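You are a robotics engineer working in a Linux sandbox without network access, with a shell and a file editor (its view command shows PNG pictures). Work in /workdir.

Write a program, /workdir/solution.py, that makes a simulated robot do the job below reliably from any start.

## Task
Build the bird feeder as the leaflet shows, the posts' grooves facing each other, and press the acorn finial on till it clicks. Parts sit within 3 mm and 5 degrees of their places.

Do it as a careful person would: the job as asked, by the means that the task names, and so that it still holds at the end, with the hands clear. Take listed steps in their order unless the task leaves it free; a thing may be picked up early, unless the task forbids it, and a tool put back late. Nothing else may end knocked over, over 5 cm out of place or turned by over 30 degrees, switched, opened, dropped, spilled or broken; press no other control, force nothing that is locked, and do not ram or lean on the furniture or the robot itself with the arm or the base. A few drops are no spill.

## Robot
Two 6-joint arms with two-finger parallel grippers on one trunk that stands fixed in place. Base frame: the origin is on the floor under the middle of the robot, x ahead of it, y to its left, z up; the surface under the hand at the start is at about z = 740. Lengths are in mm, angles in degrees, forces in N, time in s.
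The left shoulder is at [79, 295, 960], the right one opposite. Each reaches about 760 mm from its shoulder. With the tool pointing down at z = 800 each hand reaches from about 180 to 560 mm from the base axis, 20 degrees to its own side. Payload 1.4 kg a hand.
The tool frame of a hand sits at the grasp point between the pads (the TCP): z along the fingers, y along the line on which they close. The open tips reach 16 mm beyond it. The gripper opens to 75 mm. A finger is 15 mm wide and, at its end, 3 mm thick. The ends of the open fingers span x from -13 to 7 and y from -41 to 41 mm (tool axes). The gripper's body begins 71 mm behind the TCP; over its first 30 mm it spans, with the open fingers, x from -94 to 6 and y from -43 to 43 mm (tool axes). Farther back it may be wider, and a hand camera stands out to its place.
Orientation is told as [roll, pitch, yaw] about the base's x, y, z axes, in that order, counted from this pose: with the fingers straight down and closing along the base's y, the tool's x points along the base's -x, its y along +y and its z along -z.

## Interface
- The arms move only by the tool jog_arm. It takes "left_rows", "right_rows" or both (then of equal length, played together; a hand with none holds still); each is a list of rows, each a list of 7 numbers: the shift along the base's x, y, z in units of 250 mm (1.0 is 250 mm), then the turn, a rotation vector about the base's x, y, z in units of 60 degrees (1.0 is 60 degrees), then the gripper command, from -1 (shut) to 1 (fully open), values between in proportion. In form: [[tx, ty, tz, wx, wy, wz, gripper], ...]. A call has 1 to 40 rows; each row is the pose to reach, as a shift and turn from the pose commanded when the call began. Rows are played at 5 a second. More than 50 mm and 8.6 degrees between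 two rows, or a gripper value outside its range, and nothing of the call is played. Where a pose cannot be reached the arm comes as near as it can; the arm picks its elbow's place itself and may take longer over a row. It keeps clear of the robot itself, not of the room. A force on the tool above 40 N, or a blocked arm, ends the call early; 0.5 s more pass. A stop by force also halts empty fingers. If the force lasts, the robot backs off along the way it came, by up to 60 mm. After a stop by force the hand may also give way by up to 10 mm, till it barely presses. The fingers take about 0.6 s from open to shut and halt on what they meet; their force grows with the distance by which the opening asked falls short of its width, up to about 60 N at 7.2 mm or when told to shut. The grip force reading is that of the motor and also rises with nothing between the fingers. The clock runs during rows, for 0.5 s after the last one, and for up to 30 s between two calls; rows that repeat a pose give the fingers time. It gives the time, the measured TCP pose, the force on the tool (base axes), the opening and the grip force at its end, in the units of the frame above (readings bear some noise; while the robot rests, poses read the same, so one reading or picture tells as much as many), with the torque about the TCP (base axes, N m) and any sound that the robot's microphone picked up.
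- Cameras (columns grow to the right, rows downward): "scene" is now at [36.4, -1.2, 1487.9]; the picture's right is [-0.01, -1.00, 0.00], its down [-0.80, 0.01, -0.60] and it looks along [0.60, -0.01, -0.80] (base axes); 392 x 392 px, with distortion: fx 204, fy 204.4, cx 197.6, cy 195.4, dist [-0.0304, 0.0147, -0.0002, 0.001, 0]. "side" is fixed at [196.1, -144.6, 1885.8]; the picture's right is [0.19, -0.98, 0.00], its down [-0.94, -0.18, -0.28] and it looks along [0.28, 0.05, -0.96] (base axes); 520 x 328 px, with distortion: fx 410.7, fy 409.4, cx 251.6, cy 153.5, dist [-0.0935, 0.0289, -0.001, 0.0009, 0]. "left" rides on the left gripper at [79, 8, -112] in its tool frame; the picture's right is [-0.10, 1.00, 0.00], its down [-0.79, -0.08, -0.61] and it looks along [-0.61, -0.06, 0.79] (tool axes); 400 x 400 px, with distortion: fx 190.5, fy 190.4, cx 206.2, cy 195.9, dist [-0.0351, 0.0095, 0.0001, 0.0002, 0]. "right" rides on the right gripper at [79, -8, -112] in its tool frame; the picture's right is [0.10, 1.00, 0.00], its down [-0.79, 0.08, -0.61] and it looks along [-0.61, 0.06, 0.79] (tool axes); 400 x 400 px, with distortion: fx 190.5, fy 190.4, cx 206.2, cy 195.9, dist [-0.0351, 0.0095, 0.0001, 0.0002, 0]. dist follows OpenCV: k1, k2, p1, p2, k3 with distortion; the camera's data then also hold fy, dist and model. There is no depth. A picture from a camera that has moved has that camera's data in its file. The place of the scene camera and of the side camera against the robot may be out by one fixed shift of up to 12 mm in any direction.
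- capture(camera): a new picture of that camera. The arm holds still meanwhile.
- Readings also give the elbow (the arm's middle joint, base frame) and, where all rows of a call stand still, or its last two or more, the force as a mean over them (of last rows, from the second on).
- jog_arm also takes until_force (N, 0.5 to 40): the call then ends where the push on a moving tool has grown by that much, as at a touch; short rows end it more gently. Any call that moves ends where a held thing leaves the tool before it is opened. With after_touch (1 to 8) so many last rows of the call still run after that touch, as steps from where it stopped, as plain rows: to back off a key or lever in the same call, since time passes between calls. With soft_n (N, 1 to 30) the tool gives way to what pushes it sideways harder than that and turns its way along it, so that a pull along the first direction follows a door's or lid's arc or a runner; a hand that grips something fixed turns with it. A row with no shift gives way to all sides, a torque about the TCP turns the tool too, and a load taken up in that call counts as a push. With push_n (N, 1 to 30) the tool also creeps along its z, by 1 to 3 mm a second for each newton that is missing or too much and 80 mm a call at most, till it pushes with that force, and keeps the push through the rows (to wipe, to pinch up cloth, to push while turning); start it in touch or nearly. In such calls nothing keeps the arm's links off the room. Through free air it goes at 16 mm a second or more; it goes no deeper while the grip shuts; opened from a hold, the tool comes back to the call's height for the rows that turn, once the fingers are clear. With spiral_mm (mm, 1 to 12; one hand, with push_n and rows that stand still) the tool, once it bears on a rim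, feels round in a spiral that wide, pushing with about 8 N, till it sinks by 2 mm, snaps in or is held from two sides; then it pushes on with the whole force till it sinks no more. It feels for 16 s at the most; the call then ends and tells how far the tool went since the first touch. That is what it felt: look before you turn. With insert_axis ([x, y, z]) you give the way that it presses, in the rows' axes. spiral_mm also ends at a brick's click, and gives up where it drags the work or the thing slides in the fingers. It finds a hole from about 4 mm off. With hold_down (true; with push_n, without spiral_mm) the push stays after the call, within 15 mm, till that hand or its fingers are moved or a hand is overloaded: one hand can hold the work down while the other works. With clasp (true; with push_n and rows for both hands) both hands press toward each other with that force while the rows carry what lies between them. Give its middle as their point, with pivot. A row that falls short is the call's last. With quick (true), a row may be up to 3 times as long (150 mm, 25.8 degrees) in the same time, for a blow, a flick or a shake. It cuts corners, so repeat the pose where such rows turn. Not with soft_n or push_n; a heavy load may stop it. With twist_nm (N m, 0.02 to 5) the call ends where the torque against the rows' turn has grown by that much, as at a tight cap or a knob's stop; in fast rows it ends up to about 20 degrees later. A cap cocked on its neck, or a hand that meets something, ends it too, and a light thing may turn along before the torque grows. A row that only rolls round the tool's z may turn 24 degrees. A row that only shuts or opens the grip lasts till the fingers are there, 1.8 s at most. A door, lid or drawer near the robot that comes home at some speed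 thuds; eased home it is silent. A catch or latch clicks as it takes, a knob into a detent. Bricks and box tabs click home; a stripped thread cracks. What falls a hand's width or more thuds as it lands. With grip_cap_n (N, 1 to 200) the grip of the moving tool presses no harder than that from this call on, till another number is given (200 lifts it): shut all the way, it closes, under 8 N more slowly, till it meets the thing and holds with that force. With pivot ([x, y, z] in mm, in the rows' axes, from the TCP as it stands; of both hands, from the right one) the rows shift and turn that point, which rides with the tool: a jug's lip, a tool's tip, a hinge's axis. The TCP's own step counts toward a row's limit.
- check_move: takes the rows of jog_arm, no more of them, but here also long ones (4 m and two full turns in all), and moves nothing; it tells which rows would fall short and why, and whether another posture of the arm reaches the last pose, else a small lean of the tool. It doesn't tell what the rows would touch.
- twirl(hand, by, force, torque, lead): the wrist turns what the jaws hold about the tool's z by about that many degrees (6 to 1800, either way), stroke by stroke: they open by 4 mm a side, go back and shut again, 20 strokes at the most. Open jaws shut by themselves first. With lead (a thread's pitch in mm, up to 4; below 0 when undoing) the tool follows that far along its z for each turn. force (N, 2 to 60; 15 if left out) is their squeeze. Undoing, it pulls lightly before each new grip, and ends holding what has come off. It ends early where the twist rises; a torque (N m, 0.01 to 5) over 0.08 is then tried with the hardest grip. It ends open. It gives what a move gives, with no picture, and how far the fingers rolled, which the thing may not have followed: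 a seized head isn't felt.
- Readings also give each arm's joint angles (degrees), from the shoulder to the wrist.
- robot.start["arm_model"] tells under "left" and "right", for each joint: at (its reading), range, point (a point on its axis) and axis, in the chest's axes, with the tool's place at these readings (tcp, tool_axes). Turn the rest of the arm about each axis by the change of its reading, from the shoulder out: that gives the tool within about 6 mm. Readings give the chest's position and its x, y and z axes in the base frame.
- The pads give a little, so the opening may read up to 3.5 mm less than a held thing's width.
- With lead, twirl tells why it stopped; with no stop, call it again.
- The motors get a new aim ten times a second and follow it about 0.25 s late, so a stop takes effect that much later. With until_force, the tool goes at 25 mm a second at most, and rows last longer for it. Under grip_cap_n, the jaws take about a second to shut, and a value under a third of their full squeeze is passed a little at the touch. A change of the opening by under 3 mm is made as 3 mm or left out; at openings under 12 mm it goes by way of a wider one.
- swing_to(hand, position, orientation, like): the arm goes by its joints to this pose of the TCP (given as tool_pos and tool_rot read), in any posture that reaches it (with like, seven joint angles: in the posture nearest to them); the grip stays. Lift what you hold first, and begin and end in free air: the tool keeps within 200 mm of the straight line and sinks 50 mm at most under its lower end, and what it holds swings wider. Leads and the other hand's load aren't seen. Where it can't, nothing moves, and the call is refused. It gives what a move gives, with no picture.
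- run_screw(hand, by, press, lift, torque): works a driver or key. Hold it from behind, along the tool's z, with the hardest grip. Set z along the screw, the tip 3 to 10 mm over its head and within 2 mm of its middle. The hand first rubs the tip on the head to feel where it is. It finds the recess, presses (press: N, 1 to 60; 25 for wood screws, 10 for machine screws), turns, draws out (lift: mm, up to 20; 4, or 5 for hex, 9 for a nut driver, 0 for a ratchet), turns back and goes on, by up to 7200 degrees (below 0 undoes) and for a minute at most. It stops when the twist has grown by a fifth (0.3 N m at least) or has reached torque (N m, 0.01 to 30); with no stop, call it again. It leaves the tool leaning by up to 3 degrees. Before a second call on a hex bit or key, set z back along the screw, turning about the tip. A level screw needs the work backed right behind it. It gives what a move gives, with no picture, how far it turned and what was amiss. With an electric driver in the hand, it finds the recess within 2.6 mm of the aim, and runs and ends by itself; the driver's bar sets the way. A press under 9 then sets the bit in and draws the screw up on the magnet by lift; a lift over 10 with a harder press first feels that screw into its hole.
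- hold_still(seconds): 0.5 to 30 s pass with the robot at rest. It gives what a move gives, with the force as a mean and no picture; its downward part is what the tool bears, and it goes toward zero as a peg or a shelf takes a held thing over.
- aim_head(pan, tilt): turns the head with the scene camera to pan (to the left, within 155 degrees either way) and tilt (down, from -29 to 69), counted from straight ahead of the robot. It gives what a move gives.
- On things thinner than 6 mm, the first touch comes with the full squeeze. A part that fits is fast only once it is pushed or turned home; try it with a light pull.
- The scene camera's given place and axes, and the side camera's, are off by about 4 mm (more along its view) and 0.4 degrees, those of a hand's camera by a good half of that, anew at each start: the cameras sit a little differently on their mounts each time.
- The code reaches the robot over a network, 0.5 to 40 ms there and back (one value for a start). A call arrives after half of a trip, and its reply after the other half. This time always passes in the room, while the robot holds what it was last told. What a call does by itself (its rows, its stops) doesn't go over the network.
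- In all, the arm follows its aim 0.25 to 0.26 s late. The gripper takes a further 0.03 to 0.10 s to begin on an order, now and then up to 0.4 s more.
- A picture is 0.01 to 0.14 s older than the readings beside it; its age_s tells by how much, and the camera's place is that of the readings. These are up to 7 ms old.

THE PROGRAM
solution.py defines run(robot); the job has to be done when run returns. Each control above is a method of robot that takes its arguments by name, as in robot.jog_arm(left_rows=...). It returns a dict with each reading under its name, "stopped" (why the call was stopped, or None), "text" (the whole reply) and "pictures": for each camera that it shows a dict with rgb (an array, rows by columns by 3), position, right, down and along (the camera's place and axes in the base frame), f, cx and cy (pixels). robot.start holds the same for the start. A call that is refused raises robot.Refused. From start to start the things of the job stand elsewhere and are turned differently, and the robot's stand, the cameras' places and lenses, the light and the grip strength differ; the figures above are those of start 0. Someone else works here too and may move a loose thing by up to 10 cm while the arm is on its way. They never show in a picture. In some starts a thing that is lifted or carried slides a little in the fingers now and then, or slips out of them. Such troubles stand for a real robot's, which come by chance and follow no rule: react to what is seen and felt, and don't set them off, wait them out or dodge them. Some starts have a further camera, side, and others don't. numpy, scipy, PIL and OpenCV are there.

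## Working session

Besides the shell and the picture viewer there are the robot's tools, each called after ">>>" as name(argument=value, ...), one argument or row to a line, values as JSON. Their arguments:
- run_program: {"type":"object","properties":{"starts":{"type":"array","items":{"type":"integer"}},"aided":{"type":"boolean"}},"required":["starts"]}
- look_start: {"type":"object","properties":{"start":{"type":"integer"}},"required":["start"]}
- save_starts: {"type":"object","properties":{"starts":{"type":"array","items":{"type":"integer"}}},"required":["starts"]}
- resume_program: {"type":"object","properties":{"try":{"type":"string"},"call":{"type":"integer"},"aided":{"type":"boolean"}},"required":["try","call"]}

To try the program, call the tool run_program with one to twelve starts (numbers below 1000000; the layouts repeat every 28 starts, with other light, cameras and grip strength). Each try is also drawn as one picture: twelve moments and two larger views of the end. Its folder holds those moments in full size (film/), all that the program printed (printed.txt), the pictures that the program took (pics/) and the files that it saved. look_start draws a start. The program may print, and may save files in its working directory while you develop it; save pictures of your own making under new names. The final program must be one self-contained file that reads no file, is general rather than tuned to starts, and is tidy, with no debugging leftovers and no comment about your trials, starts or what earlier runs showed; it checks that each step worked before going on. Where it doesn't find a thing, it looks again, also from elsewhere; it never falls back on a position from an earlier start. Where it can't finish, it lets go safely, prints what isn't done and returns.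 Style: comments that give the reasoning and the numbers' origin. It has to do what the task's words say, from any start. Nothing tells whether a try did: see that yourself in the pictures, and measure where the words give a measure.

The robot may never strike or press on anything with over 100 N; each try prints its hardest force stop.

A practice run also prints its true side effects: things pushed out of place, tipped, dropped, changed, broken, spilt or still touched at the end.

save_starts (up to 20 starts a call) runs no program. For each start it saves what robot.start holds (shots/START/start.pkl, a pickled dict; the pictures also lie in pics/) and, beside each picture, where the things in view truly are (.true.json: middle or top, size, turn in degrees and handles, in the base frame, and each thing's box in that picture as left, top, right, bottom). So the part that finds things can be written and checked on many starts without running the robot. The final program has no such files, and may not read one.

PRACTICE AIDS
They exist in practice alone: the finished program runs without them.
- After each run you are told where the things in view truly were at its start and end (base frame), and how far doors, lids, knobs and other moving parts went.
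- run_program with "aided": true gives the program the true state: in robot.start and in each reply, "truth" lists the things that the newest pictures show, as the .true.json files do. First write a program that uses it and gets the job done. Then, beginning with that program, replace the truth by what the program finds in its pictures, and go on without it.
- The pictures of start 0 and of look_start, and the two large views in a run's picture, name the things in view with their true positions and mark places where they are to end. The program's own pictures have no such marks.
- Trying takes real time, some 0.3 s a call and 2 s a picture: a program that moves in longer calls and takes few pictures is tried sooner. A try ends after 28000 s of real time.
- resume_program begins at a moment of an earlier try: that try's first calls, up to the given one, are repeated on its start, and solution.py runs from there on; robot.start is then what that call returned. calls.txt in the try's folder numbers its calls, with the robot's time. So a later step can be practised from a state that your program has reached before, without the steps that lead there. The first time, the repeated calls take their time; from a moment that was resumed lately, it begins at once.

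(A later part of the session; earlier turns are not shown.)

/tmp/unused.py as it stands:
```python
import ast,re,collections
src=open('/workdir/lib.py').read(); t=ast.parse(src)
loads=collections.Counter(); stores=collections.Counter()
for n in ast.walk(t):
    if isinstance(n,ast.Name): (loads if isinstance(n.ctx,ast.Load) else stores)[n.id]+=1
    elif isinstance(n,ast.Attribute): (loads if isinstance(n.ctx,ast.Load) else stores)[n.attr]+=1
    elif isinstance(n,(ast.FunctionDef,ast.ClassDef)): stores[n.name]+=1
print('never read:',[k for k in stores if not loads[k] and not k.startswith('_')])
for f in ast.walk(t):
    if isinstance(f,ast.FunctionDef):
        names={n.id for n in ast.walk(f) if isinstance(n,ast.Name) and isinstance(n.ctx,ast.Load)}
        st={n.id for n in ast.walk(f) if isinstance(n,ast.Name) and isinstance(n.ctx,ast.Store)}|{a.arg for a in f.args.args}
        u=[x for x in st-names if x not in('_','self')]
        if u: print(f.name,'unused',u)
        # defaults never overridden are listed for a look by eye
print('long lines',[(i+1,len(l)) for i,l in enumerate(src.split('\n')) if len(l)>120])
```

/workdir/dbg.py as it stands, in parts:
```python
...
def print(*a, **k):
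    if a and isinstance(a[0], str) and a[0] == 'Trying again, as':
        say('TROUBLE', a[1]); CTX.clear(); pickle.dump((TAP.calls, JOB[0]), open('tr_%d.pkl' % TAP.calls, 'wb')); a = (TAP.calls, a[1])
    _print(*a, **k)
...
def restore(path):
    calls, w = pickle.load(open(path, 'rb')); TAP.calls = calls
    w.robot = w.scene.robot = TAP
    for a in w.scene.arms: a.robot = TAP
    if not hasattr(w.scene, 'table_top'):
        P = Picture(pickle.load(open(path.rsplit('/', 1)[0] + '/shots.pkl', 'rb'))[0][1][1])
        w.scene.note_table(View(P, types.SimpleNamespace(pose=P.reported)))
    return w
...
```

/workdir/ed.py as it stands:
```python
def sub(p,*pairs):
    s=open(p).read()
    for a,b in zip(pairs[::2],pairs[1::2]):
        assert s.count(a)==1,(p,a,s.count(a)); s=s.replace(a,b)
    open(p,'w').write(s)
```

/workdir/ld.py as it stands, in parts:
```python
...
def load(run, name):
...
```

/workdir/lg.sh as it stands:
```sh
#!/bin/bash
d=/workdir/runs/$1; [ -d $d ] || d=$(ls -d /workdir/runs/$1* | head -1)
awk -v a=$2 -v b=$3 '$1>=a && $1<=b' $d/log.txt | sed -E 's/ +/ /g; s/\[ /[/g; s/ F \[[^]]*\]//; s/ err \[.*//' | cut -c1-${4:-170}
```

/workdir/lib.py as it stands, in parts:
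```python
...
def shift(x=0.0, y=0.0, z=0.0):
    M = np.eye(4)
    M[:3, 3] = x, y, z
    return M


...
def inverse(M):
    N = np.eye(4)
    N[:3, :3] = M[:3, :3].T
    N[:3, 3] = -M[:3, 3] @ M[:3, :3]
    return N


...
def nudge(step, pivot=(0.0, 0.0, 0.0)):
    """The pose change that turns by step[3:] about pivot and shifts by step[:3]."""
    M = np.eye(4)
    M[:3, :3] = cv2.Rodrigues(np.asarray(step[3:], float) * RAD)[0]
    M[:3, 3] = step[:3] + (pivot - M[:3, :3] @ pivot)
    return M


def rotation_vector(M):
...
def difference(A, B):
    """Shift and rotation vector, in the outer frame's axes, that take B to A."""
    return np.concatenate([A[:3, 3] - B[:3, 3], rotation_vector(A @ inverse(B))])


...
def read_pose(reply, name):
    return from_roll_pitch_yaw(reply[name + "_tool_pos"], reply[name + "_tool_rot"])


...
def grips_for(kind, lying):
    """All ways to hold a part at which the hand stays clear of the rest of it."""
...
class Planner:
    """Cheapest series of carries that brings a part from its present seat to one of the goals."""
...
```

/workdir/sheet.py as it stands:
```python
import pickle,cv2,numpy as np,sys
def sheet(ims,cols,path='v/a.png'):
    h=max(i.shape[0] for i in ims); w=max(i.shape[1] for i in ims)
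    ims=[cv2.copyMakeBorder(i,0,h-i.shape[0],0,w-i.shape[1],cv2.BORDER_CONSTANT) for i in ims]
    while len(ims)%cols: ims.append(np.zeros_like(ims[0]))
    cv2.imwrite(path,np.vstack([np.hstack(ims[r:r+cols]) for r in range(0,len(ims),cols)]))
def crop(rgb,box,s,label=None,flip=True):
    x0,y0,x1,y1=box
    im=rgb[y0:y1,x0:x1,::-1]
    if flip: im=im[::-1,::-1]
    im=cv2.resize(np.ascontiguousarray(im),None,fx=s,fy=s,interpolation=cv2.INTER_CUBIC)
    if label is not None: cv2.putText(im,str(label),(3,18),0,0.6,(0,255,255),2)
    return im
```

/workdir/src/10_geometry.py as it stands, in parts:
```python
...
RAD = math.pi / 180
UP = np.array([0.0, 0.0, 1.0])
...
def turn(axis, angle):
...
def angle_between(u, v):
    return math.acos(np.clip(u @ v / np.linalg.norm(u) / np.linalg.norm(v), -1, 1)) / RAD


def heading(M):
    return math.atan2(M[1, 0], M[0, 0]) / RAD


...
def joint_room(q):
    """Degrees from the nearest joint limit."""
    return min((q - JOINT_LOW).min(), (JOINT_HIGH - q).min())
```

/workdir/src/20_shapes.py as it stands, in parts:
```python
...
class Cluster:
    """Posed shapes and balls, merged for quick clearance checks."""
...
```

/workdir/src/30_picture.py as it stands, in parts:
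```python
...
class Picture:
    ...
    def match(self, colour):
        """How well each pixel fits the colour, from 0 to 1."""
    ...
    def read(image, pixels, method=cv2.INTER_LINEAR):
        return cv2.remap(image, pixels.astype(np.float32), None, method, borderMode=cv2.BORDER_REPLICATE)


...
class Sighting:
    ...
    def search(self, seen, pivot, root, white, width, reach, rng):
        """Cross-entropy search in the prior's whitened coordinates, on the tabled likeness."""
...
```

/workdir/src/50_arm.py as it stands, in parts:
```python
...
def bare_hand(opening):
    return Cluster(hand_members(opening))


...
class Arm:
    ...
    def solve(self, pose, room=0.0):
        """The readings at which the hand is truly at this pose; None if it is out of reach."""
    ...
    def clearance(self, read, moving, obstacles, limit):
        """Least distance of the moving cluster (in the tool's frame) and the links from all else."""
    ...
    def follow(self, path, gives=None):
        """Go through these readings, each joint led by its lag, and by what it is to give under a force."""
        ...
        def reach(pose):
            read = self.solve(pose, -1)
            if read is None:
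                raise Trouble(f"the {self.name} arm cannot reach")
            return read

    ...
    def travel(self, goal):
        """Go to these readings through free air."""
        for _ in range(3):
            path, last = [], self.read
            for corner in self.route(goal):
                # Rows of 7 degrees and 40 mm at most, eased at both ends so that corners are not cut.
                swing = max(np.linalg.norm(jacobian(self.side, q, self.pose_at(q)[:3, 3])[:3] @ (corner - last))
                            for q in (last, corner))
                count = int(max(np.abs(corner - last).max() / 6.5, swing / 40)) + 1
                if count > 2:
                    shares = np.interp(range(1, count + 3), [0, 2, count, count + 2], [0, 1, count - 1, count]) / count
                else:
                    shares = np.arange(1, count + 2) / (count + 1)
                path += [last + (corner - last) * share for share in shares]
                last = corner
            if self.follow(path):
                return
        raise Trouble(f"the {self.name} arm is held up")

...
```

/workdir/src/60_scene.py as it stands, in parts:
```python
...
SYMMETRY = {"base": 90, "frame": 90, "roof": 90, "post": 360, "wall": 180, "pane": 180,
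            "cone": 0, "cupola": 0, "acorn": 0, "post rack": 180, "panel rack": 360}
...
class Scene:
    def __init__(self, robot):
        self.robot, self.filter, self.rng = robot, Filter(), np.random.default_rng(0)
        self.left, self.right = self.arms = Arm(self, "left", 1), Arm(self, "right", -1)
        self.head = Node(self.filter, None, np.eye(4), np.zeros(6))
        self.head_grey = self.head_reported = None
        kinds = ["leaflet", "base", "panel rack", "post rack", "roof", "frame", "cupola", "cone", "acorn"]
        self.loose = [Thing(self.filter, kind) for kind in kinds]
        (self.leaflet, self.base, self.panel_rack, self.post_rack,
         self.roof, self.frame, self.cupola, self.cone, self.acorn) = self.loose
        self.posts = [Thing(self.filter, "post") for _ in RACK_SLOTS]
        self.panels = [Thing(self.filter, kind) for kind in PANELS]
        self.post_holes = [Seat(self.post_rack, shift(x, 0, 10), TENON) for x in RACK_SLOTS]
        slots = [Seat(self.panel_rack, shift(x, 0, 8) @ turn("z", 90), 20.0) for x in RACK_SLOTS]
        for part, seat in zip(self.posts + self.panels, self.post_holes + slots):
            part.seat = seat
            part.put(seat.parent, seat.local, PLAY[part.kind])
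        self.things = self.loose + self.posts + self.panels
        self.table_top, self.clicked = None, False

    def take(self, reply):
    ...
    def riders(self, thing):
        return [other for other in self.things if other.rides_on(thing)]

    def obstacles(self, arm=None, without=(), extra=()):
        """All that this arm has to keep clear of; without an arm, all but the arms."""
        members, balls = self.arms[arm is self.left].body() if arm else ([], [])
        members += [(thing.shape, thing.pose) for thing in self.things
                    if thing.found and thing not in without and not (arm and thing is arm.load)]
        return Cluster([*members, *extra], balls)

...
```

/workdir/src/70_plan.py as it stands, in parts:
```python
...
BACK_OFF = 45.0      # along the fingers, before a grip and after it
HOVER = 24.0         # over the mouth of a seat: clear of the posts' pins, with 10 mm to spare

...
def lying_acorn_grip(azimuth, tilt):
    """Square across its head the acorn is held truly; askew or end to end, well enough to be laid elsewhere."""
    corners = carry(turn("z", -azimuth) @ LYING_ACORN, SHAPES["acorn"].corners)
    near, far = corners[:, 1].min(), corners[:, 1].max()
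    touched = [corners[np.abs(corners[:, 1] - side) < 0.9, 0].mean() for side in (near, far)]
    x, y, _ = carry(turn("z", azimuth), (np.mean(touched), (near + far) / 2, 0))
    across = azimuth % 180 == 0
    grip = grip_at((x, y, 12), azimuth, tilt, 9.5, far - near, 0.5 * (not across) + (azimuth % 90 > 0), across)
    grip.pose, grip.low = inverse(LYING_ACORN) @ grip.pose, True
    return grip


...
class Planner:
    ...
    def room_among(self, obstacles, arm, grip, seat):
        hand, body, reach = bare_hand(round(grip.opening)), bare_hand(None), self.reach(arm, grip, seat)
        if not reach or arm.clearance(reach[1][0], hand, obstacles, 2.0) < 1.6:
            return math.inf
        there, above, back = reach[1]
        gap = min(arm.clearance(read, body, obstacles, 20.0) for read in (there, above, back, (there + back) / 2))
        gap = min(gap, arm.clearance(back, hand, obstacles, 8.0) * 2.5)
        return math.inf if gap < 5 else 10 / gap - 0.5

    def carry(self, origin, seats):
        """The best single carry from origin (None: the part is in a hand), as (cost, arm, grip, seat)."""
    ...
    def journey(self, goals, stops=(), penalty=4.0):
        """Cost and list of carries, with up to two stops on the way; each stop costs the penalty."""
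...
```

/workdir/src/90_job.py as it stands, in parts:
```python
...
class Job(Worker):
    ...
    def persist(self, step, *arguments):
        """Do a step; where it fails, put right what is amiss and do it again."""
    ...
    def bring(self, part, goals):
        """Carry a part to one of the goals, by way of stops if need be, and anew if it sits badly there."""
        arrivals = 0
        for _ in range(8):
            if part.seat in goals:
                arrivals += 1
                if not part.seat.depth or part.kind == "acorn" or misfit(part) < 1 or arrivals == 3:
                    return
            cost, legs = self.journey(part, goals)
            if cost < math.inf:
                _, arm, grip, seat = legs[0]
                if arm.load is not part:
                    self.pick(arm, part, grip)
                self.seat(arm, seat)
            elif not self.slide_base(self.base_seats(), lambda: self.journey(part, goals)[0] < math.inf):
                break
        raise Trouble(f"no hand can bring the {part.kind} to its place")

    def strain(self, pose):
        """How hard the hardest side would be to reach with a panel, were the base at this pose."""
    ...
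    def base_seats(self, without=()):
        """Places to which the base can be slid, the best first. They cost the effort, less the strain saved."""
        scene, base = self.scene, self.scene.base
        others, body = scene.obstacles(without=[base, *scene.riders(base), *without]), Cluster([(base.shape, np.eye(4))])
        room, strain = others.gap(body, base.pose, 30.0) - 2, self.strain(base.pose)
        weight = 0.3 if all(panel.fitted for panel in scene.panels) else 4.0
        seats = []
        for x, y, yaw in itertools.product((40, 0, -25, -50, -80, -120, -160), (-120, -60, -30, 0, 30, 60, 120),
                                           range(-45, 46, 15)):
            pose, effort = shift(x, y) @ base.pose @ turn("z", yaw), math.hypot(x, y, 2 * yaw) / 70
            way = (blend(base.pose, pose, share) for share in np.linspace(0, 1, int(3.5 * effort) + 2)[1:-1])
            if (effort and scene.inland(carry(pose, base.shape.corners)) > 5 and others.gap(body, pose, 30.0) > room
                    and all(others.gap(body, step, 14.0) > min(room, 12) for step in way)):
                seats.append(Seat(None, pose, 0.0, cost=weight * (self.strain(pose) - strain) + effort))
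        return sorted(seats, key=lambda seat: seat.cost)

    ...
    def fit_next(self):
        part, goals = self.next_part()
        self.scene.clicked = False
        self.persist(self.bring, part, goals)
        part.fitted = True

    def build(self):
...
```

```bash
cd /workdir; ./lg.sh 029_start134 412 454 175 | grep -v "pic [0-9]" | head -110
```

```text
 412 867.8 line r miss [0.9 0.1 0.5] 
 412 867.8 SEAT cupola [482.9 -93.7 934.5]
 413 873.9 travel r [478.3 -94.8 1003.1] q [25.7 26.8 68.3 55.3 1.3 -4.2]
 414 873.9 confirm base True 1115/0.96/0.97/3 
 414 873.9 confirm cupola True 265/0.82/0.58/0 rel [-0.2 1.9 50.8] [-0.4 -0.2 0.3] gap 53.1 doubt [0.3, 0.2, 0.2, 0.2, 0.2, 0.6]
 415 875.4 line r miss [-0.4 0.5 0.5] rel [0.2 -0.6 41.5] [0.1 -0.1 -0. ] gap 53.1 
 416 875.4 confirm base True 1124/0.95/0.99/1 
 416 875.4 confirm cupola True 265/0.79/0.63/0 rel [0.2 -0.3 41.7] [0.1 -0.2 0. ] gap 53.1 doubt [0.3, 0.2, 0.2, 0.2, 0.2, 0.5]
 417 878.3 stroke True corner [-0.6 -0.2 -9.4] rel [-0.6 -0.2 18.6] [0.1 0.2 0. ] gap 53.1
 417 878.3 ENTER cupola True [0. 0.]
 418 880.3 stroke True corner [-0.1 -0.1 -28.6] rel [-0.1 -0.1 -0.6] [-0.2 -0.1 -0. ] gap 53.1
 418 880.3 LOWER cupola True
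 419 881.8 grip 74.0 gap 73.9 rel [0. 0. 0.] [0. 0. 0.] gap 73.9
 420 883.5 line r miss [-0.8 0.3 1.9] rel [0. 0. 0.] [0. 0. 0.] gap 73.9 
 421 883.5 confirm base True 1479/0.83/0.93/1 
 421 883.5 confirm cupola True 242/0.92/0.70/4 rel [-0.2 -0.5 -0.2] [0.3 0.4 0. ] gap 73.9 doubt [0.2, 0.1, 0.2, 0.3, 0.2, 0.0]
 421 883.5 misfit 0.21 
 421 883.5 SEATED rel [-0.2 -0.5 -0.2] [0.3 0.4 0. ] gap 73.9
 421 883.5 CHECKPOINT 12
 421 883.5 PICK acorn left tilt 58 [440.3 491.3 751.5]
 422 890.2 travel r [209.2 -519.5 1010.6] q [-54.5 6.8 90.4 83. -0.2 -0.4]
 423 893.9 travel l [411.3 474.4 797.9] q [27.5 24.6 121.3 1.8 -1. 1.4]
 424 893.9 confirm acorn True 121/0.93/0.87/2 
 425 895.5 line l miss [-0.1 0.2 0.5] 
 426 895.5 confirm acorn True 140/0.95/0.86/3 
 427 896.9 line l miss [1.3 1. 1.2] 
 428 898.0 line l miss [-0.7 -0.7 -0.9] 
 429 899.5 grip 0 gap 21.4 
 430 901.2 line l miss [-0. -0.3 1.1] 
 430 901.2 SEAT acorn [482.8 -93.5 952.4]
 431 903.6 !! stopped in row 8 (left hand): the held thing left the tool; the commanded pose is now the measured one ['stopped in row 8 (left hand): the held thing left the to
 431 903.6 TROUBLE the acorn is not where it was
 431 903.6 RECOVER acorn 0
 432 905.1 grip 42.0 gap 41.9 
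 433 907.4 line l miss [1.2 0.3 4.4] 
 433 907.4 RELOCATE acorn
 434 911.0 travel l [198.8 491.3 1010.6] q [54.5 6.9 90.5 82.8 -0.1 0.3]
 435 911.0 find acorn True [716. 197.7 751.5] -40
 436 916.3 travel l [679.9 215.9 832.1] q [-2.4 63.4 47.8 27.1 -27.1 -28.7]
 437 916.3 find acorn True [715.3 196.1 751.5] -68
 437 916.3 PICK acorn left tilt 70 [715.3 196.1 751.5]
 438 921.2 travel l [673.3 199.8 784.3] q [-8.9 64.5 55.4 17.6 -1.3 0. ]
 439 921.2 confirm acorn True 115/0.93/0.90/13 
 440 922.7 line l miss [0.9 -0.1 2.2] 
 441 922.7 confirm acorn True 124/0.92/0.91/14 
 442 924.5 line l miss [0.3 -0.4 2.6] 
 443 925.6 line l miss [0.4 0.9 -1.6] 
 444 926.7 line l miss [-1.5 0. -3.2] 
 445 927.8 line l miss [0.9 -0.3 4.9] 
 446 929.4 grip 0 gap 0.0 
 447 930.9 grip 55.65792240227635 gap 55.4 
 448 933.2 line l miss [0.2 -0.4 3.7] 
 448 933.2 TROUBLE the acorn is not where it was
 448 933.2 RECOVER acorn 0
 449 935.3 line l miss [-1. -0.2 -4.7] 
 449 935.3 RELOCATE acorn
 450 940.3 travel l [198.6 492.3 1010.1] q [54.5 6.8 90.6 82.6 0.3 0.6]
 451 940.3 find acorn True [752.5 191.3 751.5] 167
 452 945.8 travel l [714.1 196.8 828.8] q [-6.8 70.9 35.3 25.9 -10.9 -9.5]
 453 945.8 find acorn True [729.6 191.2 751.5] -13
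 453 945.8 TROUBLE no hand can bring the acorn to its place
 453 945.8 TROUBLE no hand can bring the acorn to its place
 453 945.8 TROUBLE no hand can bring the acorn to its place
 453 945.8 TROUBLE no hand can bring the acorn to its place
 453 945.8 TROUBLE no hand can bring the acorn to its place
 453 945.8 TROUBLE no hand can bring the acorn to its place
 453 945.8 TROUBLE no hand can bring the acorn to its place
 454 980.9 travel l [198. 492.5 1010.6] q [54.7 7. 90.3 82.9 -0.1 0.3]
```

```bash
cd /workdir && ./lg.sh 029_start134 424 454 100 | grep "pic [0-9]" | cut -c1-60; python3 - <<'E'
import pickle,numpy as np
C=pickle.load(open('runs/029_start134/calls.pkl','rb'))
n,k,r=C[430]; print(n,r['text'][:700]); print((np.array(k['left_rows'])[:12,:6]*([250]*3+[60]*3)).round())
print(C[429][2]['left_tool_pos'],C[429][2]['left_grip_force'])
for i in range(439,448): r=C[i][2]; print(i+1,C[i][0],r.get('left_tool_pos'),r.get('left_ft_force'),r.get('left_finger_gap'),r.get('heard'))
E
python3 show.py 029_start134 118-125 -s 1.5 -b 60,40,340,300 -c 4
```

```text
 424 893.9 pic 118 panel:235/0.94/8 
 426 895.5 pic 119 panel:228/0.95/1 
 435 911.0 pic 120 panel:233/0.93/2 base:254/0.94/0 post :18
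 437 916.3 pic 121 post :194/1.00/20 base:299/0.95/1 roof:15
 439 921.2 pic 122 
 441 922.7 pic 123 
 451 940.3 pic 124 panel:233/0.89/0 base:254/0.93/0 post :18
 453 945.8 pic 125 
jog_arm t: 903.6
left_tool_pos: [567.1, 315.4, 899.8]
left_tool_rot: [-39.9, -20.7, 40.2]
left_ft_force: [-3.5, -0.7, -0.4]
left_torque: [0.05, -0.03, -0.01]
left_finger_gap: 0.0
left_grip_force: 38.7
left_joint angles: [-12.3, 33.1, 0.0, 90.9, 19.0, 63.9, 29.2]
left_elbow: [220.1, 334.9, 1181.0]
right_tool_pos: [207.8, -509.6, 1010.8]
right_tool_rot: [-0.3, 0.2, -55.0]
right_ft_force: [1.2, 0.5, 0.9]
right_torque: [-0.03, 0.0, -0.01]
right_finger_gap: 73.9
right_grip_force: 0.1
right_joint angles: [-54.7, 6.7, 0.0, 90.5, 83.0, 90.3, 0.3]
right_elbow: [88.9, -342.1, 1222.0]
left joints allow a turn about the tool's z of: [150.0, -90.0]
chest position: [-0.1, 0.0, 960.0]
chest axes: [[1.0, 0.0, 0.0],
[[  12.  -15.   -4.   -3.   -0.   -1.]
 [  24.  -27.    3.   -6.   -2.   -1.]
 [  47.  -51.   16.  -10.   -4.   -2.]
 [  68.  -77.   32.  -15.   -6.   -3.]
 [  86. -104.   49.  -20.   -8.   -4.]
 [ 102. -133.   67.  -26.   -9.   -5.]
 [ 114. -162.   86.  -31.   -9.   -6.]
 [ 123. -192.  107.  -37.   -9.   -7.]
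 [ 130. -222.  129.  -42.   -9.   -8.]
 [ 133. -252.  151.  -47.   -8.   -9.]
 [ 133. -282.  175.  -53.   -6.  -10.]
 [ 130. -311.  199.  -58.   -4.  -11.]]
[445.4, 497.4, 788.1] 55.3
440 jog_arm [700.6, 197.5, 781.2] [-1.8, -0.1, 1.1] 56.1 None
441 capture None None None None
442 jog_arm [713.5, 194.7, 766.9] [-4.2, 1.0, 1.1] 56.1 None
443 jog_arm [713.2, 192.9, 771.2] [3.7, -0.9, -0.4] 56.1 None
444 jog_arm [715.1, 193.8, 773.0] [0.9, 0.7, 0.2] 56.1 None
445 jog_arm [712.8, 193.6, 764.9] [-1.0, 1.1, 2.1] 56.1 None
446 jog_arm [712.2, 194.7, 765.3] [-1.7, -0.1, 0.7] 0.0 None
447 jog_arm [713.5, 198.4, 765.7] [-0.3, -0.7, 1.0] 55.4 None
448 jog_arm [684.5, 203.0, 796.4] [2.5, 0.1, -1.6] 55.4 None
```

View /workdir/v/a.png

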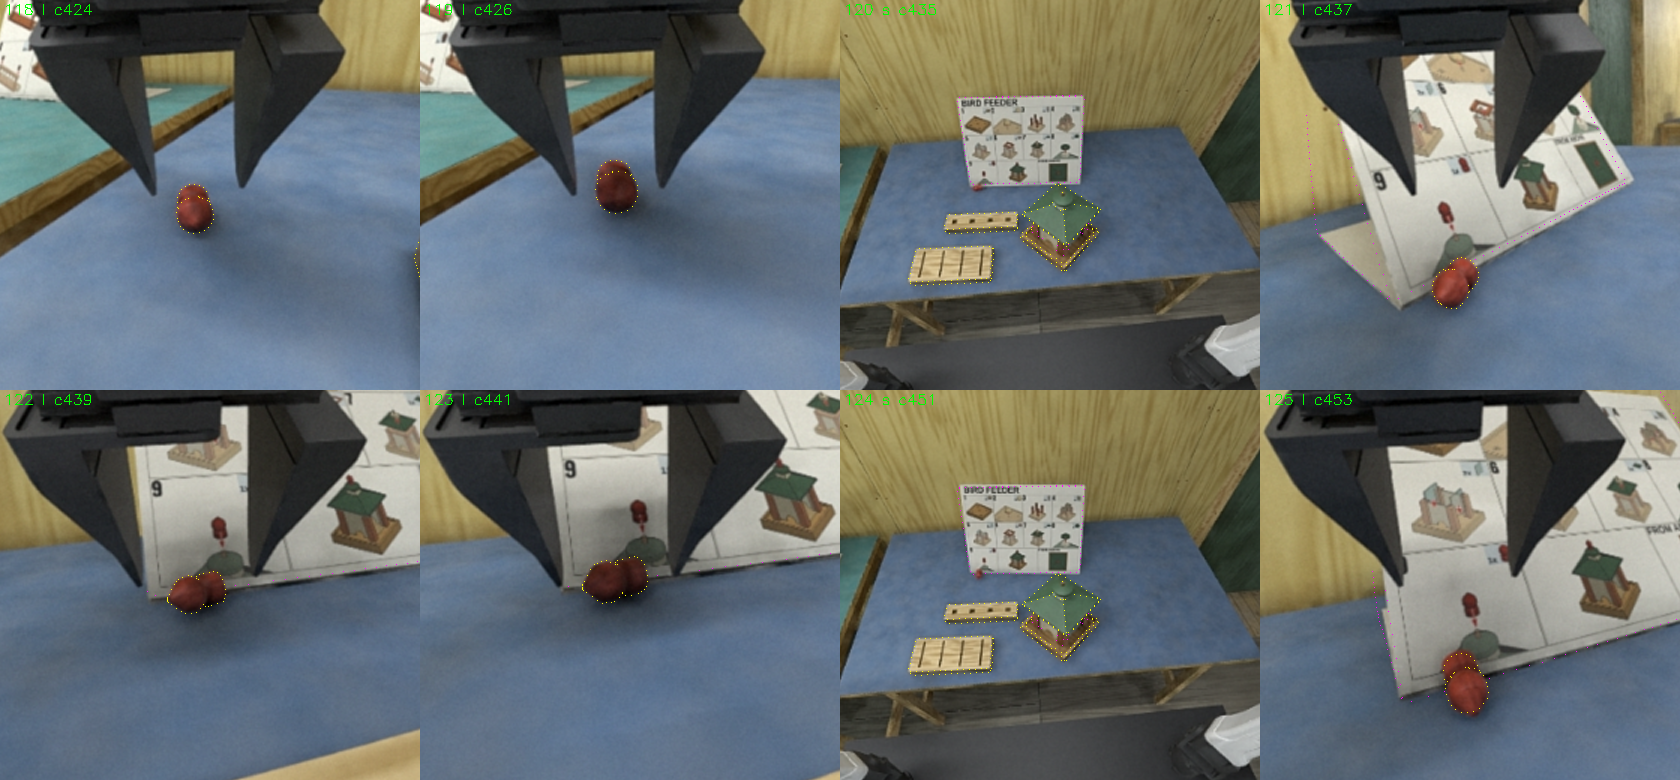

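```bash
cd /workdir && python3 - <<'E'
import glob,re
for f in sorted(glob.glob('runs/02[3689]_*/log.txt')):
    L=[l for l in open(f)]; out=[]
    for i,l in enumerate(L):
        if 'PICK acorn' in l:
            g=[x for x in L[i+1:i+40] if ' grip ' in x or 'TROUBLE' in x or 'SEAT' in x][:3]
            if not g or 'TROUBLE' in g[0]: out.append('(moved)'); continue
            gap=float(g[0].split('gap')[1].split()[0]); t=l.split('tilt')[1].split()[0]
            ok='SEAT' in g[1]
            w='' if ok else '/want%.0f'%(float(g[1].split('grip')[1].split()[0])-19.5) if 'grip' in g[1] else '/?'
            if gap>23.5 or not ok: out.append('t%s gap%.0f%s %s'%(t,gap,w,'ok' if ok else 'FAIL'))
    if out: print(f[5:17],out)
E
cat ld.py; cat > /tmp/e3.py <<'E'
import sys; sys.path.insert(0,'/workdir')
from ld import load
G,job=load('029_start134','tr_453'); globals().update({k:v for k,v in G.items() if not k.startswith('__')})
sc=job.scene; P=Planner(sc,sc.acorn); arm=sc.left
print(sc.acorn.middle, sc.leaflet.pose[:3,3], heading(sc.leaflet.pose))
for g in grips_for('acorn',True):
    pose=P.origin.pose@g.pose; r=arm.solve(pose,0)
    if r is not None: print('w%.0f'%g.width,g.true,'lean %.0f'%angle_between(pose[:3,2],-UP),'room %.1f'%joint_room(r),bool(P.reach(arm,g,P.origin)),'hand %.1f body %.1f'%(arm.clearance(r,bare_hand(round(g.opening)),P.obstacles,9),arm.clearance(r,bare_hand(None),P.obstacles,20)))
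E
python3 /tmp/e3.py | head -30
```

```text
023_start11/ ['t88 gap35 ok']
023_start27/ ['t121 gap21/want33 FAIL']
026_start27/ ['t121 gap19/want33 FAIL']
026_start28/ ['t88 gap35 ok']
028_start121 ['t88 gap35 ok']
028_start123 ['t88 gap35 ok']
028_start127 ['t88 gap35 ok']
028_start129 ['t88 gap22/want33 FAIL']
029_start112 ['t88 gap35 ok']
029_start117 ['(moved)', 't88 gap35 ok']
029_start134 ['t70 gap0/want36 FAIL']
029_start139 ['t121 gap22/want33 FAIL']
"""load(run, file) -> (g, job) with the current practice build"""
import sys, pickle, os
def load(run, name):
    os.makedirs('/tmp/rp', exist_ok=True); os.chdir('/tmp/rp')
    g = {'__name__': '__main__'}
    exec(open('/workdir/solution.py').read(), g)
    class R:
        Refused = ValueError; start = {'t': 5}
    g['TAP'] = g['Tap'](R())
    return g, g['restore']('/workdir/runs/%s/%s.pkl' % (run, name))
[729.6 191.2 751.5] [832.7  10.  740. ] -3.131868750157328
w24 True lean 45 room 18.6 True hand 2.4 body 3.0
w24 True lean 50 room 33.2 True hand -9.0 body -9.0
w24 True lean 55 room 42.8 True hand -12.6 body -12.6
w28 False lean 50 room 22.7 True hand -8.9 body -8.9
w28 False lean 55 room 34.7 True hand -12.6 body -12.6
w32 False lean 50 room 8.4 True hand -8.7 body -8.7
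w32 False lean 55 room 25.6 True hand -12.6 body -12.6
w32 False lean 55 room 7.0 True hand -5.4 body 2.9
w28 False lean 50 room 15.1 True hand -7.9 body -7.9
w28 False lean 55 room 29.4 True hand -8.3 body -8.3
```

```bash
cd /workdir && ./lg.sh 029_start112 186 200 150 | head -36; echo; ./lg.sh 029_start116 185 196 150 | head -30; echo; ./lg.sh 029_start133 119 130 170 | grep -v "pic [0-9]" | head -30
```

```text
 186 376.4 line l miss [0.5 0.7 -0.2] 
 187 377.9 grip 0 gap 3.2 
 188 380.0 line l miss [-0.7 0.2 0.4] 
 188 380.0 SEAT wall [456.1 -72.4 764. ]
 189 385.9 travel l [470. -70.4 973. ] q [-51.6 62.6 18. 75.1 44.6 52.9]
 190 385.9 confirm base False 1306/0.45/0.56/6 
 190 385.9 TROUBLE the base is not where it was
 190 385.9 RECOVER base 0
 190 385.9 RELOCATE base
 191 392.4 travel l [204.3 533.4 1006.8] q [54.6 7. 90.5 82.8 0.3 0.7]
 192 392.4 pic 56 panel:185/0.97/0 post :152/0.98/0 roof:204/0.83/0 frame:220/0.91/0 wall:125/0.92/1 
 192 392.4 find base True [445.6 -23.9 758. ] 12
 193 399.3 travel r [417. -133.1 936.3] q [17.3 19.1 93. 55.5 26.7 58.8]
 194 399.3 pic 57 post :150/0.91/0 
 194 399.3 find base True [445.9 -23.6 758. ] 12
 194 399.3 SEAT wall [456.2 -73.1 764. ]
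 195 406.3 travel r [207.7 -507.5 1008.6] q [-54.7 7. 90.6 82.6 0.2 -0.3]
 196 412.6 travel l [468.8 -71.6 976.6] q [-51.7 61.4 19.8 74.1 44.6 52.9]
 197 412.6 confirm base True 1178/0.92/0.94/17 
 197 412.6 pic 58 post :350/0.96/2 base:385/0.93/6 roof:419/0.87/5 post:221/0.98/8 post:570/0.97/5 rel [-1.5 -1.6 119.7] [0.6 -0.1 -0.1] gap 3.2
 197 412.6 confirm wall True 572/0.79/0.97/1 rel [-1.1 -1. 119.4] [1. -0.3 -0. ] gap 3.2 doubt [0.9, 0.2, 0.2, 0.2, 0.4, 0.2]
 197 412.6 SECOND LOOK
 198 418.5 travel r [426.4 -182.6 929.6] q [-6.7 20.6 111.7 37.6 74.7 76.9]
 199 418.5 confirm base True 2365/0.87/0.90/5 
 199 418.5 pic 59 base:350/0.96/5 post:401/0.85/4 post:556/0.93/2 post:235/0.63/4 post:568/0.88/1 rel [-0.8 -1.4 119.5] [0.9 -0.4 0.1] gap 3.2
 199 418.5 confirm wall True 375/0.66/0.96/1 rel [-1.5 -1.3 119.6] [0.9 -0.3 0.1] gap 3.2 doubt [0.3, 0.4, 0.2, 0.2, 0.2, 0.2]
 200 420.6 line l miss [0.7 -1.9 1.6] rel [-0.5 2.8 112.4] [0.5 0.1 0.1] gap 3.2 

 185 378.6 confirm base True 2099/0.74/0.92/21 
 185 378.6 pic 54 base:573/0.58/3 post:231/0.57/11 post:294/0.76/20 post:160/0.65/4 post:396/0.61/5 wall:160/1.00/5 rel [1.7 -0.9 122.8] [0.3 -0.5 0.6
 185 378.6 confirm wall True 358/0.92/1.00/3 rel [2.6 -1. 122.3] [0.2 -1.4 0.8] gap 3.1 doubt [0.2, 0.3, 0.5, 0.2, 0.1, 0.2]
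 185 378.6 SECOND LOOK
 186 383.1 travel r [263.4 -136.7 977.6] q [35.9 -43.3 150.5 14.1 4.1 4.2]
 187 383.1 confirm base True 2115/0.95/0.93/10 
 187 383.1 pic 55 base:576/0.96/7 panel:313/0.99/1 roof:320/0.94/6 post:334/0.95/1 post:403/0.96/0 post:403/0.98/1 post:206/0.95/0 pane:222/0.81/0 pan
 187 383.1 confirm wall True 244/0.88/0.82/1 rel [0.5 -1.3 122. ] [0.2 0.3 0.4] gap 3.1 doubt [0.6, 0.5, 0.2, 0.4, 0.4, 0.3]
 188 384.6 line l miss [0.9 0.9 -0.9] rel [1. -0.9 114.9] [0. -0. -0.1] gap 3.1 
 189 384.6 confirm base False 2215/0.75/0.94/52 
 189 384.6 TROUBLE the base is not where it was
 189 384.6 RECOVER base 0
 190 386.8 line l miss [-0. 0. -0.9] 
 191 388.3 line r miss [-0.4 0.1 1. ] 
 191 388.3 RELOCATE base
 192 393.7 travel l [202.6 503.8 1010.9] q [54.3 6.9 90.4 82.9 -0.1 0.7]
 193 397.8 travel r [200.4 -518.2 1007.8] q [-54.5 6.9 90.8 82.5 -0. -0.6]
 194 397.8 pic 57 panel:205/0.86/0 roof:232/0.82/0 frame:242/0.95/0 wall:106/0.93/2 
 194 397.8 find base True [437.5 -43.2 758. ] -1
 195 404.6 travel r [409.8 -152.9 937.9] q [16.9 18.6 93.1 54.8 26.6 61.5]
 196 404.6 pic 58 panel:152/0.92/1 post :171/0.96/1 
 196 404.6 find base True [437.6 -43.2 758. ] -1
 196 404.6 SEAT wall [387.9 -42.4 763.9]

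 119 232.7 line l miss [2.2 -0.3 1.1] 
 120 233.9 line l miss [-0.5 -0.7 0.4] 
 121 235.4 grip 0 gap 23.5 
 122 237.6 line l miss [-0.4 0.1 0.4] 
 122 237.6 SEAT post [432.5 -82.2 748. ]
 123 244.2 travel l [430.3 -83.3 882.3] q [-49.4 65.9 25.8 76.6 24.8 60.5]
 124 244.2 confirm base True 2424/0.61/0.93/4 
 124 244.2 confirm post True 433/0.80/0.95/1 rel [-5.6 2.5 36.1] [-0.9 -0.2 -0.2] gap 23.5 doubt [0.3, 0.2, 0.4, 0.1, 0.3, 0.5]
 124 244.2 TROUBLE the left arm cannot reach
 124 244.2 SEAT post [413.2 11.8 748. ]
 125 250.4 travel l [413.5 14.5 885.4] q [-35. 32.1 86.5 40.1 -19.6 -37. ]
 126 250.4 confirm base True 2882/0.85/0.95/7 
 126 250.4 confirm post True 364/0.86/0.95/1 rel [4.2 6.8 39.6] [-0. 0.3 -0.5] gap 23.5 doubt [0.1, 0.2, 0.2, 0.2, 0.1, 0.4]
 127 252.2 line l miss [-1.4 -1. 1.8] rel [-1. 1.1 28.1] [-0.3 0.2 0. ] gap 23.5 
 128 252.2 confirm base True 2910/0.88/0.94/12 
 128 252.2 confirm post True 361/0.81/0.94/0 rel [-2. 1.6 27.3] [-0.2 0.5 -0. ] gap 23.5 doubt [0.1, 0.2, 0.2, 0.2, 0.1, 0.4]
 128 252.2 touch
 129 254.2 line l miss [0.2 0.4 0.2] rel [-2.6 2.7 22.4] [6.8 6.8 -0.2] gap 23.5 
 130 255.5 stroke False corner [-3.1 2.6 -1.1] rel [-3. 2.5 16.5] [6.9 6.6 -0.2] gap 23.5
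```

```bash
cd /workdir && cat > /tmp/e4.py <<'E'
import sys,pickle,glob; sys.path.insert(0,'/workdir')
from lib import *
np.set_printoptions(precision=2,suppress=True,linewidth=200)
allv=[]
for r in sorted(glob.glob('/workdir/runs/029_*')):
    C=pickle.load(open(r+'/calls.pkl','rb')); S=pickle.load(open(r+'/shots.pkl','rb'))
    rows=[]
    for call,(cam,p),_ in S:
        if cam=='scene': continue
        prev=next(c[2] for c in C[call-1::-1] if cam+'_tool_pos' in c[2])
        pose=read_pose(prev,cam); R=np.array([p['right'],p['down'],p['along']]).T
        rep=shift(*p['position']); u,_,vt=np.linalg.svd(R); rep[:3,:3]=u@vt
        rows.append((call,cam,pose,rep))
    for cam in('left','right'):
        rr=[x for x in rows if x[1]==cam]
        Rm=np.median([rotation_vector(inverse(x[2])@x[3]@inverse(inverse(rr[0][2])@rr[0][3])) for x in rr],0)
        M=nudge(np.r_[0,0,0,Rm])@inverse(rr[0][2])@rr[0][3]; M[:3,3]=79.3,7.8*(1 if cam=='left' else -1),-112.2
        D=np.array([difference(x[3],x[2]@M) for x in rr]); D[:,:3]-=np.median(D[:,:3],0)
        for x,d in zip(rr,D): allv.append((np.linalg.norm(d[:3]),np.linalg.norm(d[3:]),r[-3:],x[0],cam))
a=np.array([x[:2] for x in allv]); print(np.percentile(a,[50,90,99,100],axis=0).T)
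print([('%.1f %.2f'%x[:2],)+x[2:] for x in sorted(allv)[::-1][:10]])
print([('%.1f %.2f'%x[:2],)+x[2:] for x in allv if x[2:4] in(('112',190),('116',189),('116',185),('133',124))])
C=pickle.load(open('/workdir/runs/029_start112/calls.pkl','rb')); print(C[189][2].keys(),C[189][2]['text'][:300]); print(C[188][2]['left_joint angles'],C[195][2]['left_joint angles'])
E
python3 /tmp/e4.py; python3 show.py 029_start112 55 58 -s 2 -b 20,20,380,340 -c 2
```

```text
[[0.26 0.45 0.6  1.2 ]
 [0.05 0.09 0.13 0.34]]
[('1.2 0.34', '133', 124, 'left'), ('1.0 0.19', '112', 201, 'left'), ('1.0 0.09', '131', 328, 'right'), ('0.8 0.11', '132', 32, 'right'), ('0.7 0.12', '131', 323, 'right'), ('0.7 0.07', '134', 239, 'left'), ('0.6 0.02', '133', 277, 'left'), ('0.6 0.06', '131', 317, 'right'), ('0.6 0.04', '134', 416, 'right'), ('0.6 0.10', '112', 210, 'right')]
[('0.6 0.08', '112', 190, 'left'), ('0.2 0.08', '116', 185, 'left'), ('0.4 0.03', '116', 189, 'left'), ('1.2 0.34', '133', 124, 'left')]
dict_keys(['stopped', 'text', 'taken']) taken
[51.7, 62.2, 0.0, 18.8, 74.7, 134.6, 53.0] [51.9, 61.2, 0.0, 20.2, 73.9, 134.7, 52.9]
```

View /workdir/v/a.png

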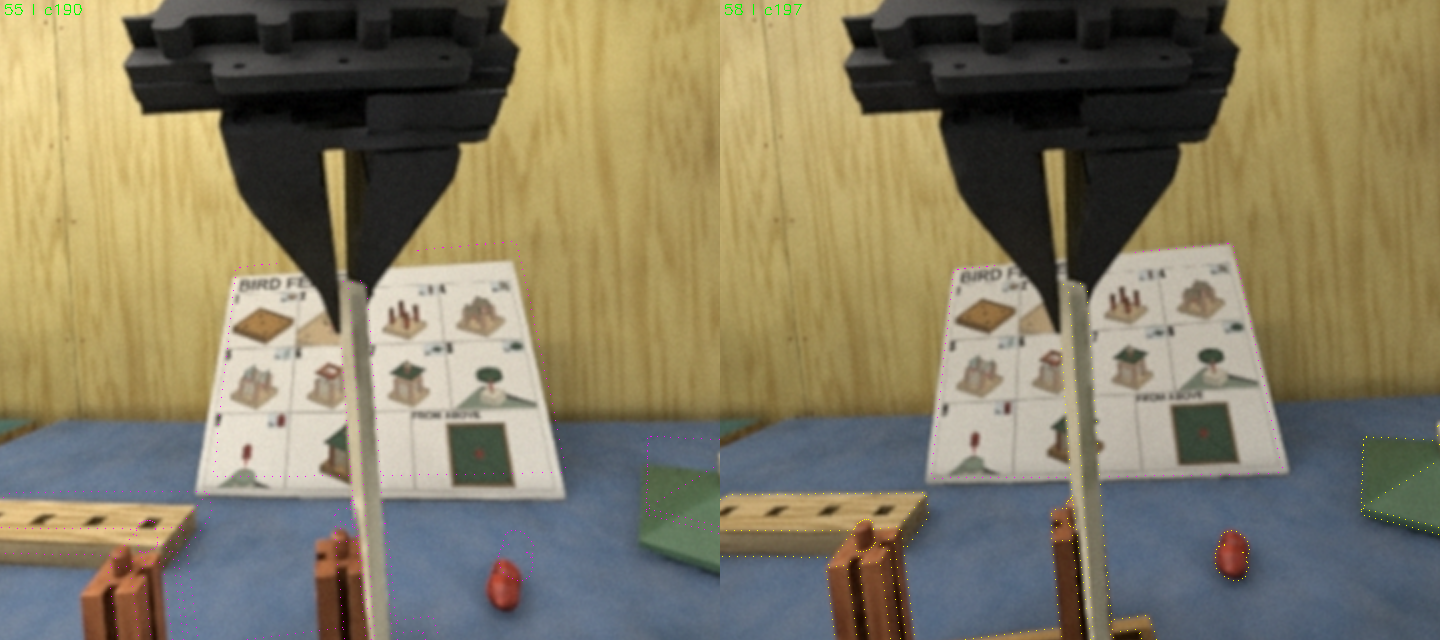

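```bash
cd /workdir && python3 - <<'E'
import glob,re,numpy as np,pickle
R=[]
for f in sorted(glob.glob('runs/02[89]_*/log.txt')):
    L=open(f).read().split('\n'); S={c:p for c,(cam,p),_ in pickle.load(open(f[:-7]+'shots.pkl','rb'))}
    for i,l in enumerate(L):
        m=re.match(r'\s*(\d+).* travel (\w) .* q \[(.*)\] err \[(.*)\]',l)
        if m:
            q=np.array(m[3].split(),float); e=np.array(m[4].split(),float); c=int(m[1])
            n=re.search(r'confirm (base|p\w+ rack) (\w+) (\d+)/([\d.]+)/[\d.]+/(\d+)',L[i+1]) if int(L[i+1].split()[0])==c+1 else None
            R.append((q[2],np.abs(e).max(),float(n[4]) if n else np.nan,float(n[5]) if n else np.nan,S.get(c+1,{}).get('age_s',np.nan),f[14:17],c,e))
A=np.array([r[:5] for r in R],float); print(len(A))
for lo,hi in((0,22),(22,26),(26,32),(32,40),(40,60),(60,180)):
    a=A[(A[:,0]>=lo)&(A[:,0]<hi)]; print(lo,hi,len(a),'err',np.percentile(a[:,1],[50,90,100]).round(1),'edge',np.nanpercentile(a[:,2],[0,10,50]).round(2))
for r in sorted([r for r in R if r[2]<.72],key=lambda r:r[2])[:14]: print(r)
E
```

```text
Traceback (most recent call last):
  File "<stdin>", line 9, in <module>
IndexError: list index out of range
```

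```bash
cd /workdir && cat > /tmp/e5.py <<'E'
import glob,re,numpy as np,pickle,sys
R=[]
for f in sorted(glob.glob('/workdir/runs/%s_*/log.txt'%sys.argv[1])):
    L=open(f).read().split('\n')[:-1]+['0']; S={c:p for c,(cam,p),_ in pickle.load(open(f[:-7]+'shots.pkl','rb'))}
    for i,l in enumerate(L):
        m=re.match(r'\s*(\d+).* travel (\w) .* q \[(.*)\] err \[(.*)\]',l)
        if m:
            q=np.array(m[3].split(),float); e=np.array(m[4].split(),float); c=int(m[1])
            n=re.search(r'confirm (base|p\w+ rack) (\w+) (\d+)/([\d.]+)/[\d.]+/(\d+)',L[i+1]) if int(L[i+1].split()[0])==c+1 else None
            R.append((float(q[2]),float(np.abs(e).max()),float(n[4]) if n else np.nan,float(n[5]) if n else np.nan,S.get(c+1,{}).get('age_s',np.nan),f[-11:-8],c,e.tolist()))
A=np.array([r[:5] for r in R],float); print(len(A))
for lo,hi in((0,22),(22,26),(26,32),(32,40),(40,60),(60,180)):
    a=A[(A[:,0]>=lo)&(A[:,0]<hi)]
    if len(a): print(lo,hi,len(a),'err',np.percentile(a[:,1],[50,90,100]).round(1),'edge',np.nanpercentile(a[:,2],[0,10,50]).round(2))
for r in sorted([r for r in R if r[2]<.72],key=lambda r:r[2])[:14]: print(r)
E
python3 /tmp/e5.py '02[89]'
```

```text
1595
0 22 2 err [4.  5.8 6.3] edge [0.45 0.5  0.68]
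22 26 2 err [4.  4.6 4.7] edge [0.61 0.61 0.61]
26 32 7 err [1.  3.2 4.5] edge [0.86 0.86 0.88]
32 40 37 err [0.9 1.9 3.1] edge [0.8  0.83 0.87]
40 60 181 err [0.4 1.1 2.5] edge [0.71 0.77 0.88]
60 180 1366 err [0.4 0.7 2.2] edge [0.59 0.81 0.89]
(18.0, 6.3, 0.45, 6.0, 0.027, '112', 189, [0.1, -3.5, 6.3, -3.5, -0.2, -0.2])
(137.9, 0.7, 0.59, 0.0, 0.022, '126', 356, [0.0, 0.6, -0.2, -0.7, -0.3, 0.0])
(114.8, 0.7, 0.59, 3.0, 0.031, '139', 357, [0.2, 0.4, -0.7, -0.0, -0.2, 0.2])
(25.8, 4.7, 0.61, 4.0, 0.117, '133', 123, [-0.1, 2.0, -4.7, 3.1, 0.2, 0.1])
(104.7, 0.5, 0.62, 0.0, 0.05, '112', 303, [-0.1, -0.2, 0.1, -0.5, -0.0, 0.3])
(136.4, 0.3, 0.65, 9.0, 0.025, '124', 331, [-0.3, -0.0, 0.1, -0.3, 0.2, -0.1])
(131.8, 0.6, 0.66, 3.0, 0.036, '124', 329, [-0.1, -0.0, 0.2, -0.6, 0.0, -0.0])
(79.2, 0.4, 0.66, 1.0, 0.023, '114', 224, [-0.2, -0.4, 0.4, -0.3, 0.1, 0.2])
(96.2, 1.0, 0.68, 2.0, 0.111, '113', 275, [-0.1, -0.2, 0.3, -1.0, 0.1, 0.2])
(148.4, 0.3, 0.7, 2.0, 0.03, '114', 110, [-0.0, -0.3, 0.1, -0.3, 0.0, 0.3])
(132.0, 0.5, 0.7, 1.0, 0.03, '115', 346, [0.0, 0.1, 0.2, -0.5, 0.1, 0.2])
(53.7, 0.6, 0.71, 10.0, 0.031, '116', 243, [0.2, 0.3, -0.6, 0.1, -0.1, -0.4])
(55.5, 0.7, 0.71, 8.0, 0.1, '133', 26, [0.2, -0.5, 0.7, -0.6, -0.3, -0.1])
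```

```bash
cd /workdir && ./lg.sh 029_start116 184 184 200; grep -h " 184 " runs/029_start116/log.txt | head -2; python3 - <<'E'
from ed import sub
sub('src/50_arm.py',
'''        """Go to these readings through free air."""
        for _ in range(3):
''','''        """Go to these readings through free air."""
        # A round part that slipped out at full speed would roll on, out of reach or off the table.
        pace = 14 if self.load and not SYMMETRY[self.load.kind] else 40
        for _ in range(3):
''',
'''                # Rows of 7 degrees and 40 mm at most, eased at both ends so that corners are not cut.
''','''                # Rows of 7 degrees and pace mm at most, eased at both ends so that corners are not cut.
''',
'''swing / 40)) + 1''','''swing / pace)) + 1''',
'''            if self.follow(path):
                return
''','''            # With its elbow nearly straight the arm swings on for a second, which would spoil a picture.
            if self.follow(path) and (np.abs(goal - self.read).max() < 1.5 or self.follow([goal] * 5)):
                return
''')
sub('src/70_plan.py',
'''    x, y, _ = carry(turn("z", azimuth), (np.mean(touched), (near + far) / 2, 0))
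''','''    # Leaning fingers end just past the point, so the point moves toward the farther contact.
    along = np.mean(touched) + np.ptp(touched) / 2 * math.sin(tilt * RAD)
    x, y, _ = carry(turn("z", azimuth), (along, (near + far) / 2, 0))
''',
'''        return math.inf if gap < 5 else 10 / gap - 0.5
''','''        return math.inf if gap < self.scene.least_gap else 10 / gap - 0.5
''',
'''HOVER = 24.0 ''','''ROOMY, TIGHT = 5.0, 2.0   # least clearance of the hand's body: as a rule, and where there is no other way
HOVER = 24.0 ''')
sub('src/60_scene.py',
'''        self.table_top, self.clicked = None, False
''','''        self.table_top, self.clicked, self.least_gap = None, False, ROOMY
''')
sub('src/90_job.py',
'''.journey(part, goals)[0] < math.inf):
                break
''','''.journey(part, goals)[0] < math.inf):
                if self.scene.least_gap == TIGHT:
                    break
                self.scene.least_gap = TIGHT
''',
'''        self.persist(self.bring, part, goals)
        part.fitted = True
''','''        self.persist(self.bring, part, goals)
        part.fitted, self.scene.least_gap = True, ROOMY
''',
'''        others, body = scene.obstacles(without=[base, *scene.riders(base), *without]), Cluster([(base.shape, np.eye(4))])
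''','''        others = scene.obstacles(without=[base, *scene.riders(base), *without])
        body = Cluster([(base.shape, np.eye(4))])
''')
sub('dbg.py',"    if not hasattr(w.scene, 'table_top'):","    w.scene.__dict__.setdefault('least_gap', ROOMY)\n    if not hasattr(w.scene, 'table_top'):")
E
sed -n 6,12p src/70_plan.py; grep -n "tilt \* RAD\|def grip_at" -A1 src/70_plan.py | head -20
```

```text
 184 378.6 travel l [386.2 -41.3 977.5] q [-43.1 38.7 52.9 69.8 -17.9 -47.4]
 184  378.6  travel l [386.2 -41.3 977.5] q [-43.1  38.7  52.9  69.8 -17.9 -47.4] err [ 0.2  0.3 -0.5  0.5 -0.1 -0.4]

FINGER_ROOM = 18.0   # the open fingers are this much wider than the part
BACK_OFF = 45.0      # along the fingers, before a grip and after it
ROOMY, TIGHT = 5.0, 2.0   # least clearance of the hand's body: as a rule, and where there is no other way
HOVER = 24.0         # over the mouth of a seat: clear of the posts' pins, with 10 mm to spare


28:def grip_at(point, azimuth, tilt, depth, width, cost=0.0, true=True):
29-    pose = shift(*point) @ turn("z", azimuth) @ turn("y", -tilt) @ TOOL_DOWN @ shift(z=-depth)
--
38:    cosine, sine = math.cos(tilt * RAD), abs(math.sin(tilt * RAD))
39-    point = carry(turn("z", azimuth), (along + 5 * sine ** 2, aside, floor + 2.5 + 4 * cosine + 7 * sine))
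--
51:    along = np.mean(touched) + np.ptp(touched) / 2 * math.sin(tilt * RAD)
52-    x, y, _ = carry(turn("z", azimuth), (along, (near + far) / 2, 0))
```

```bash
cd /workdir && python3 - <<'E'
from ed import sub
sub('src/70_plan.py',
'''ROOMY, TIGHT = 5.0, 2.0   # least clearance of the hand's body: as a rule, and where there is no other way
HOVER = 24.0         # over the mouth of a seat: clear of the posts' pins, with 10 mm to spare
''','''HOVER = 24.0         # over the mouth of a seat: clear of the posts' pins, with 10 mm to spare
ROOMY = 5.0          # least clearance of the hand's body: twice what the hand may miss its aim by
TIGHT = 2.0          # the same, where there is no other way
''')
import pickle,numpy as np,shutil
C=pickle.load(open('runs/029_start134/calls.pkl','rb')); r=C[451][2]
shutil.copy('runs/029_start134/tr_453.pkl','runs/029_start134/ck_99.pkl')
open('runs/029_start134/ck_99.key','w').write(str([list(np.round(r[k],0)) for k in ('left_tool_pos','right_tool_pos','left_tool_rot','right_tool_rot')]))
E
./build.sh dbg.py prog.py; python3 /tmp/unused.py; sed -n '421p;452,454p' runs/029_start134/calls.txt | cut -c1-100
```

```text
never read: ['run']
long lines []
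421 883.5 s capture
452 945.8 s jog_arm
453 945.8 s capture
454 980.9 s jog_arm
```

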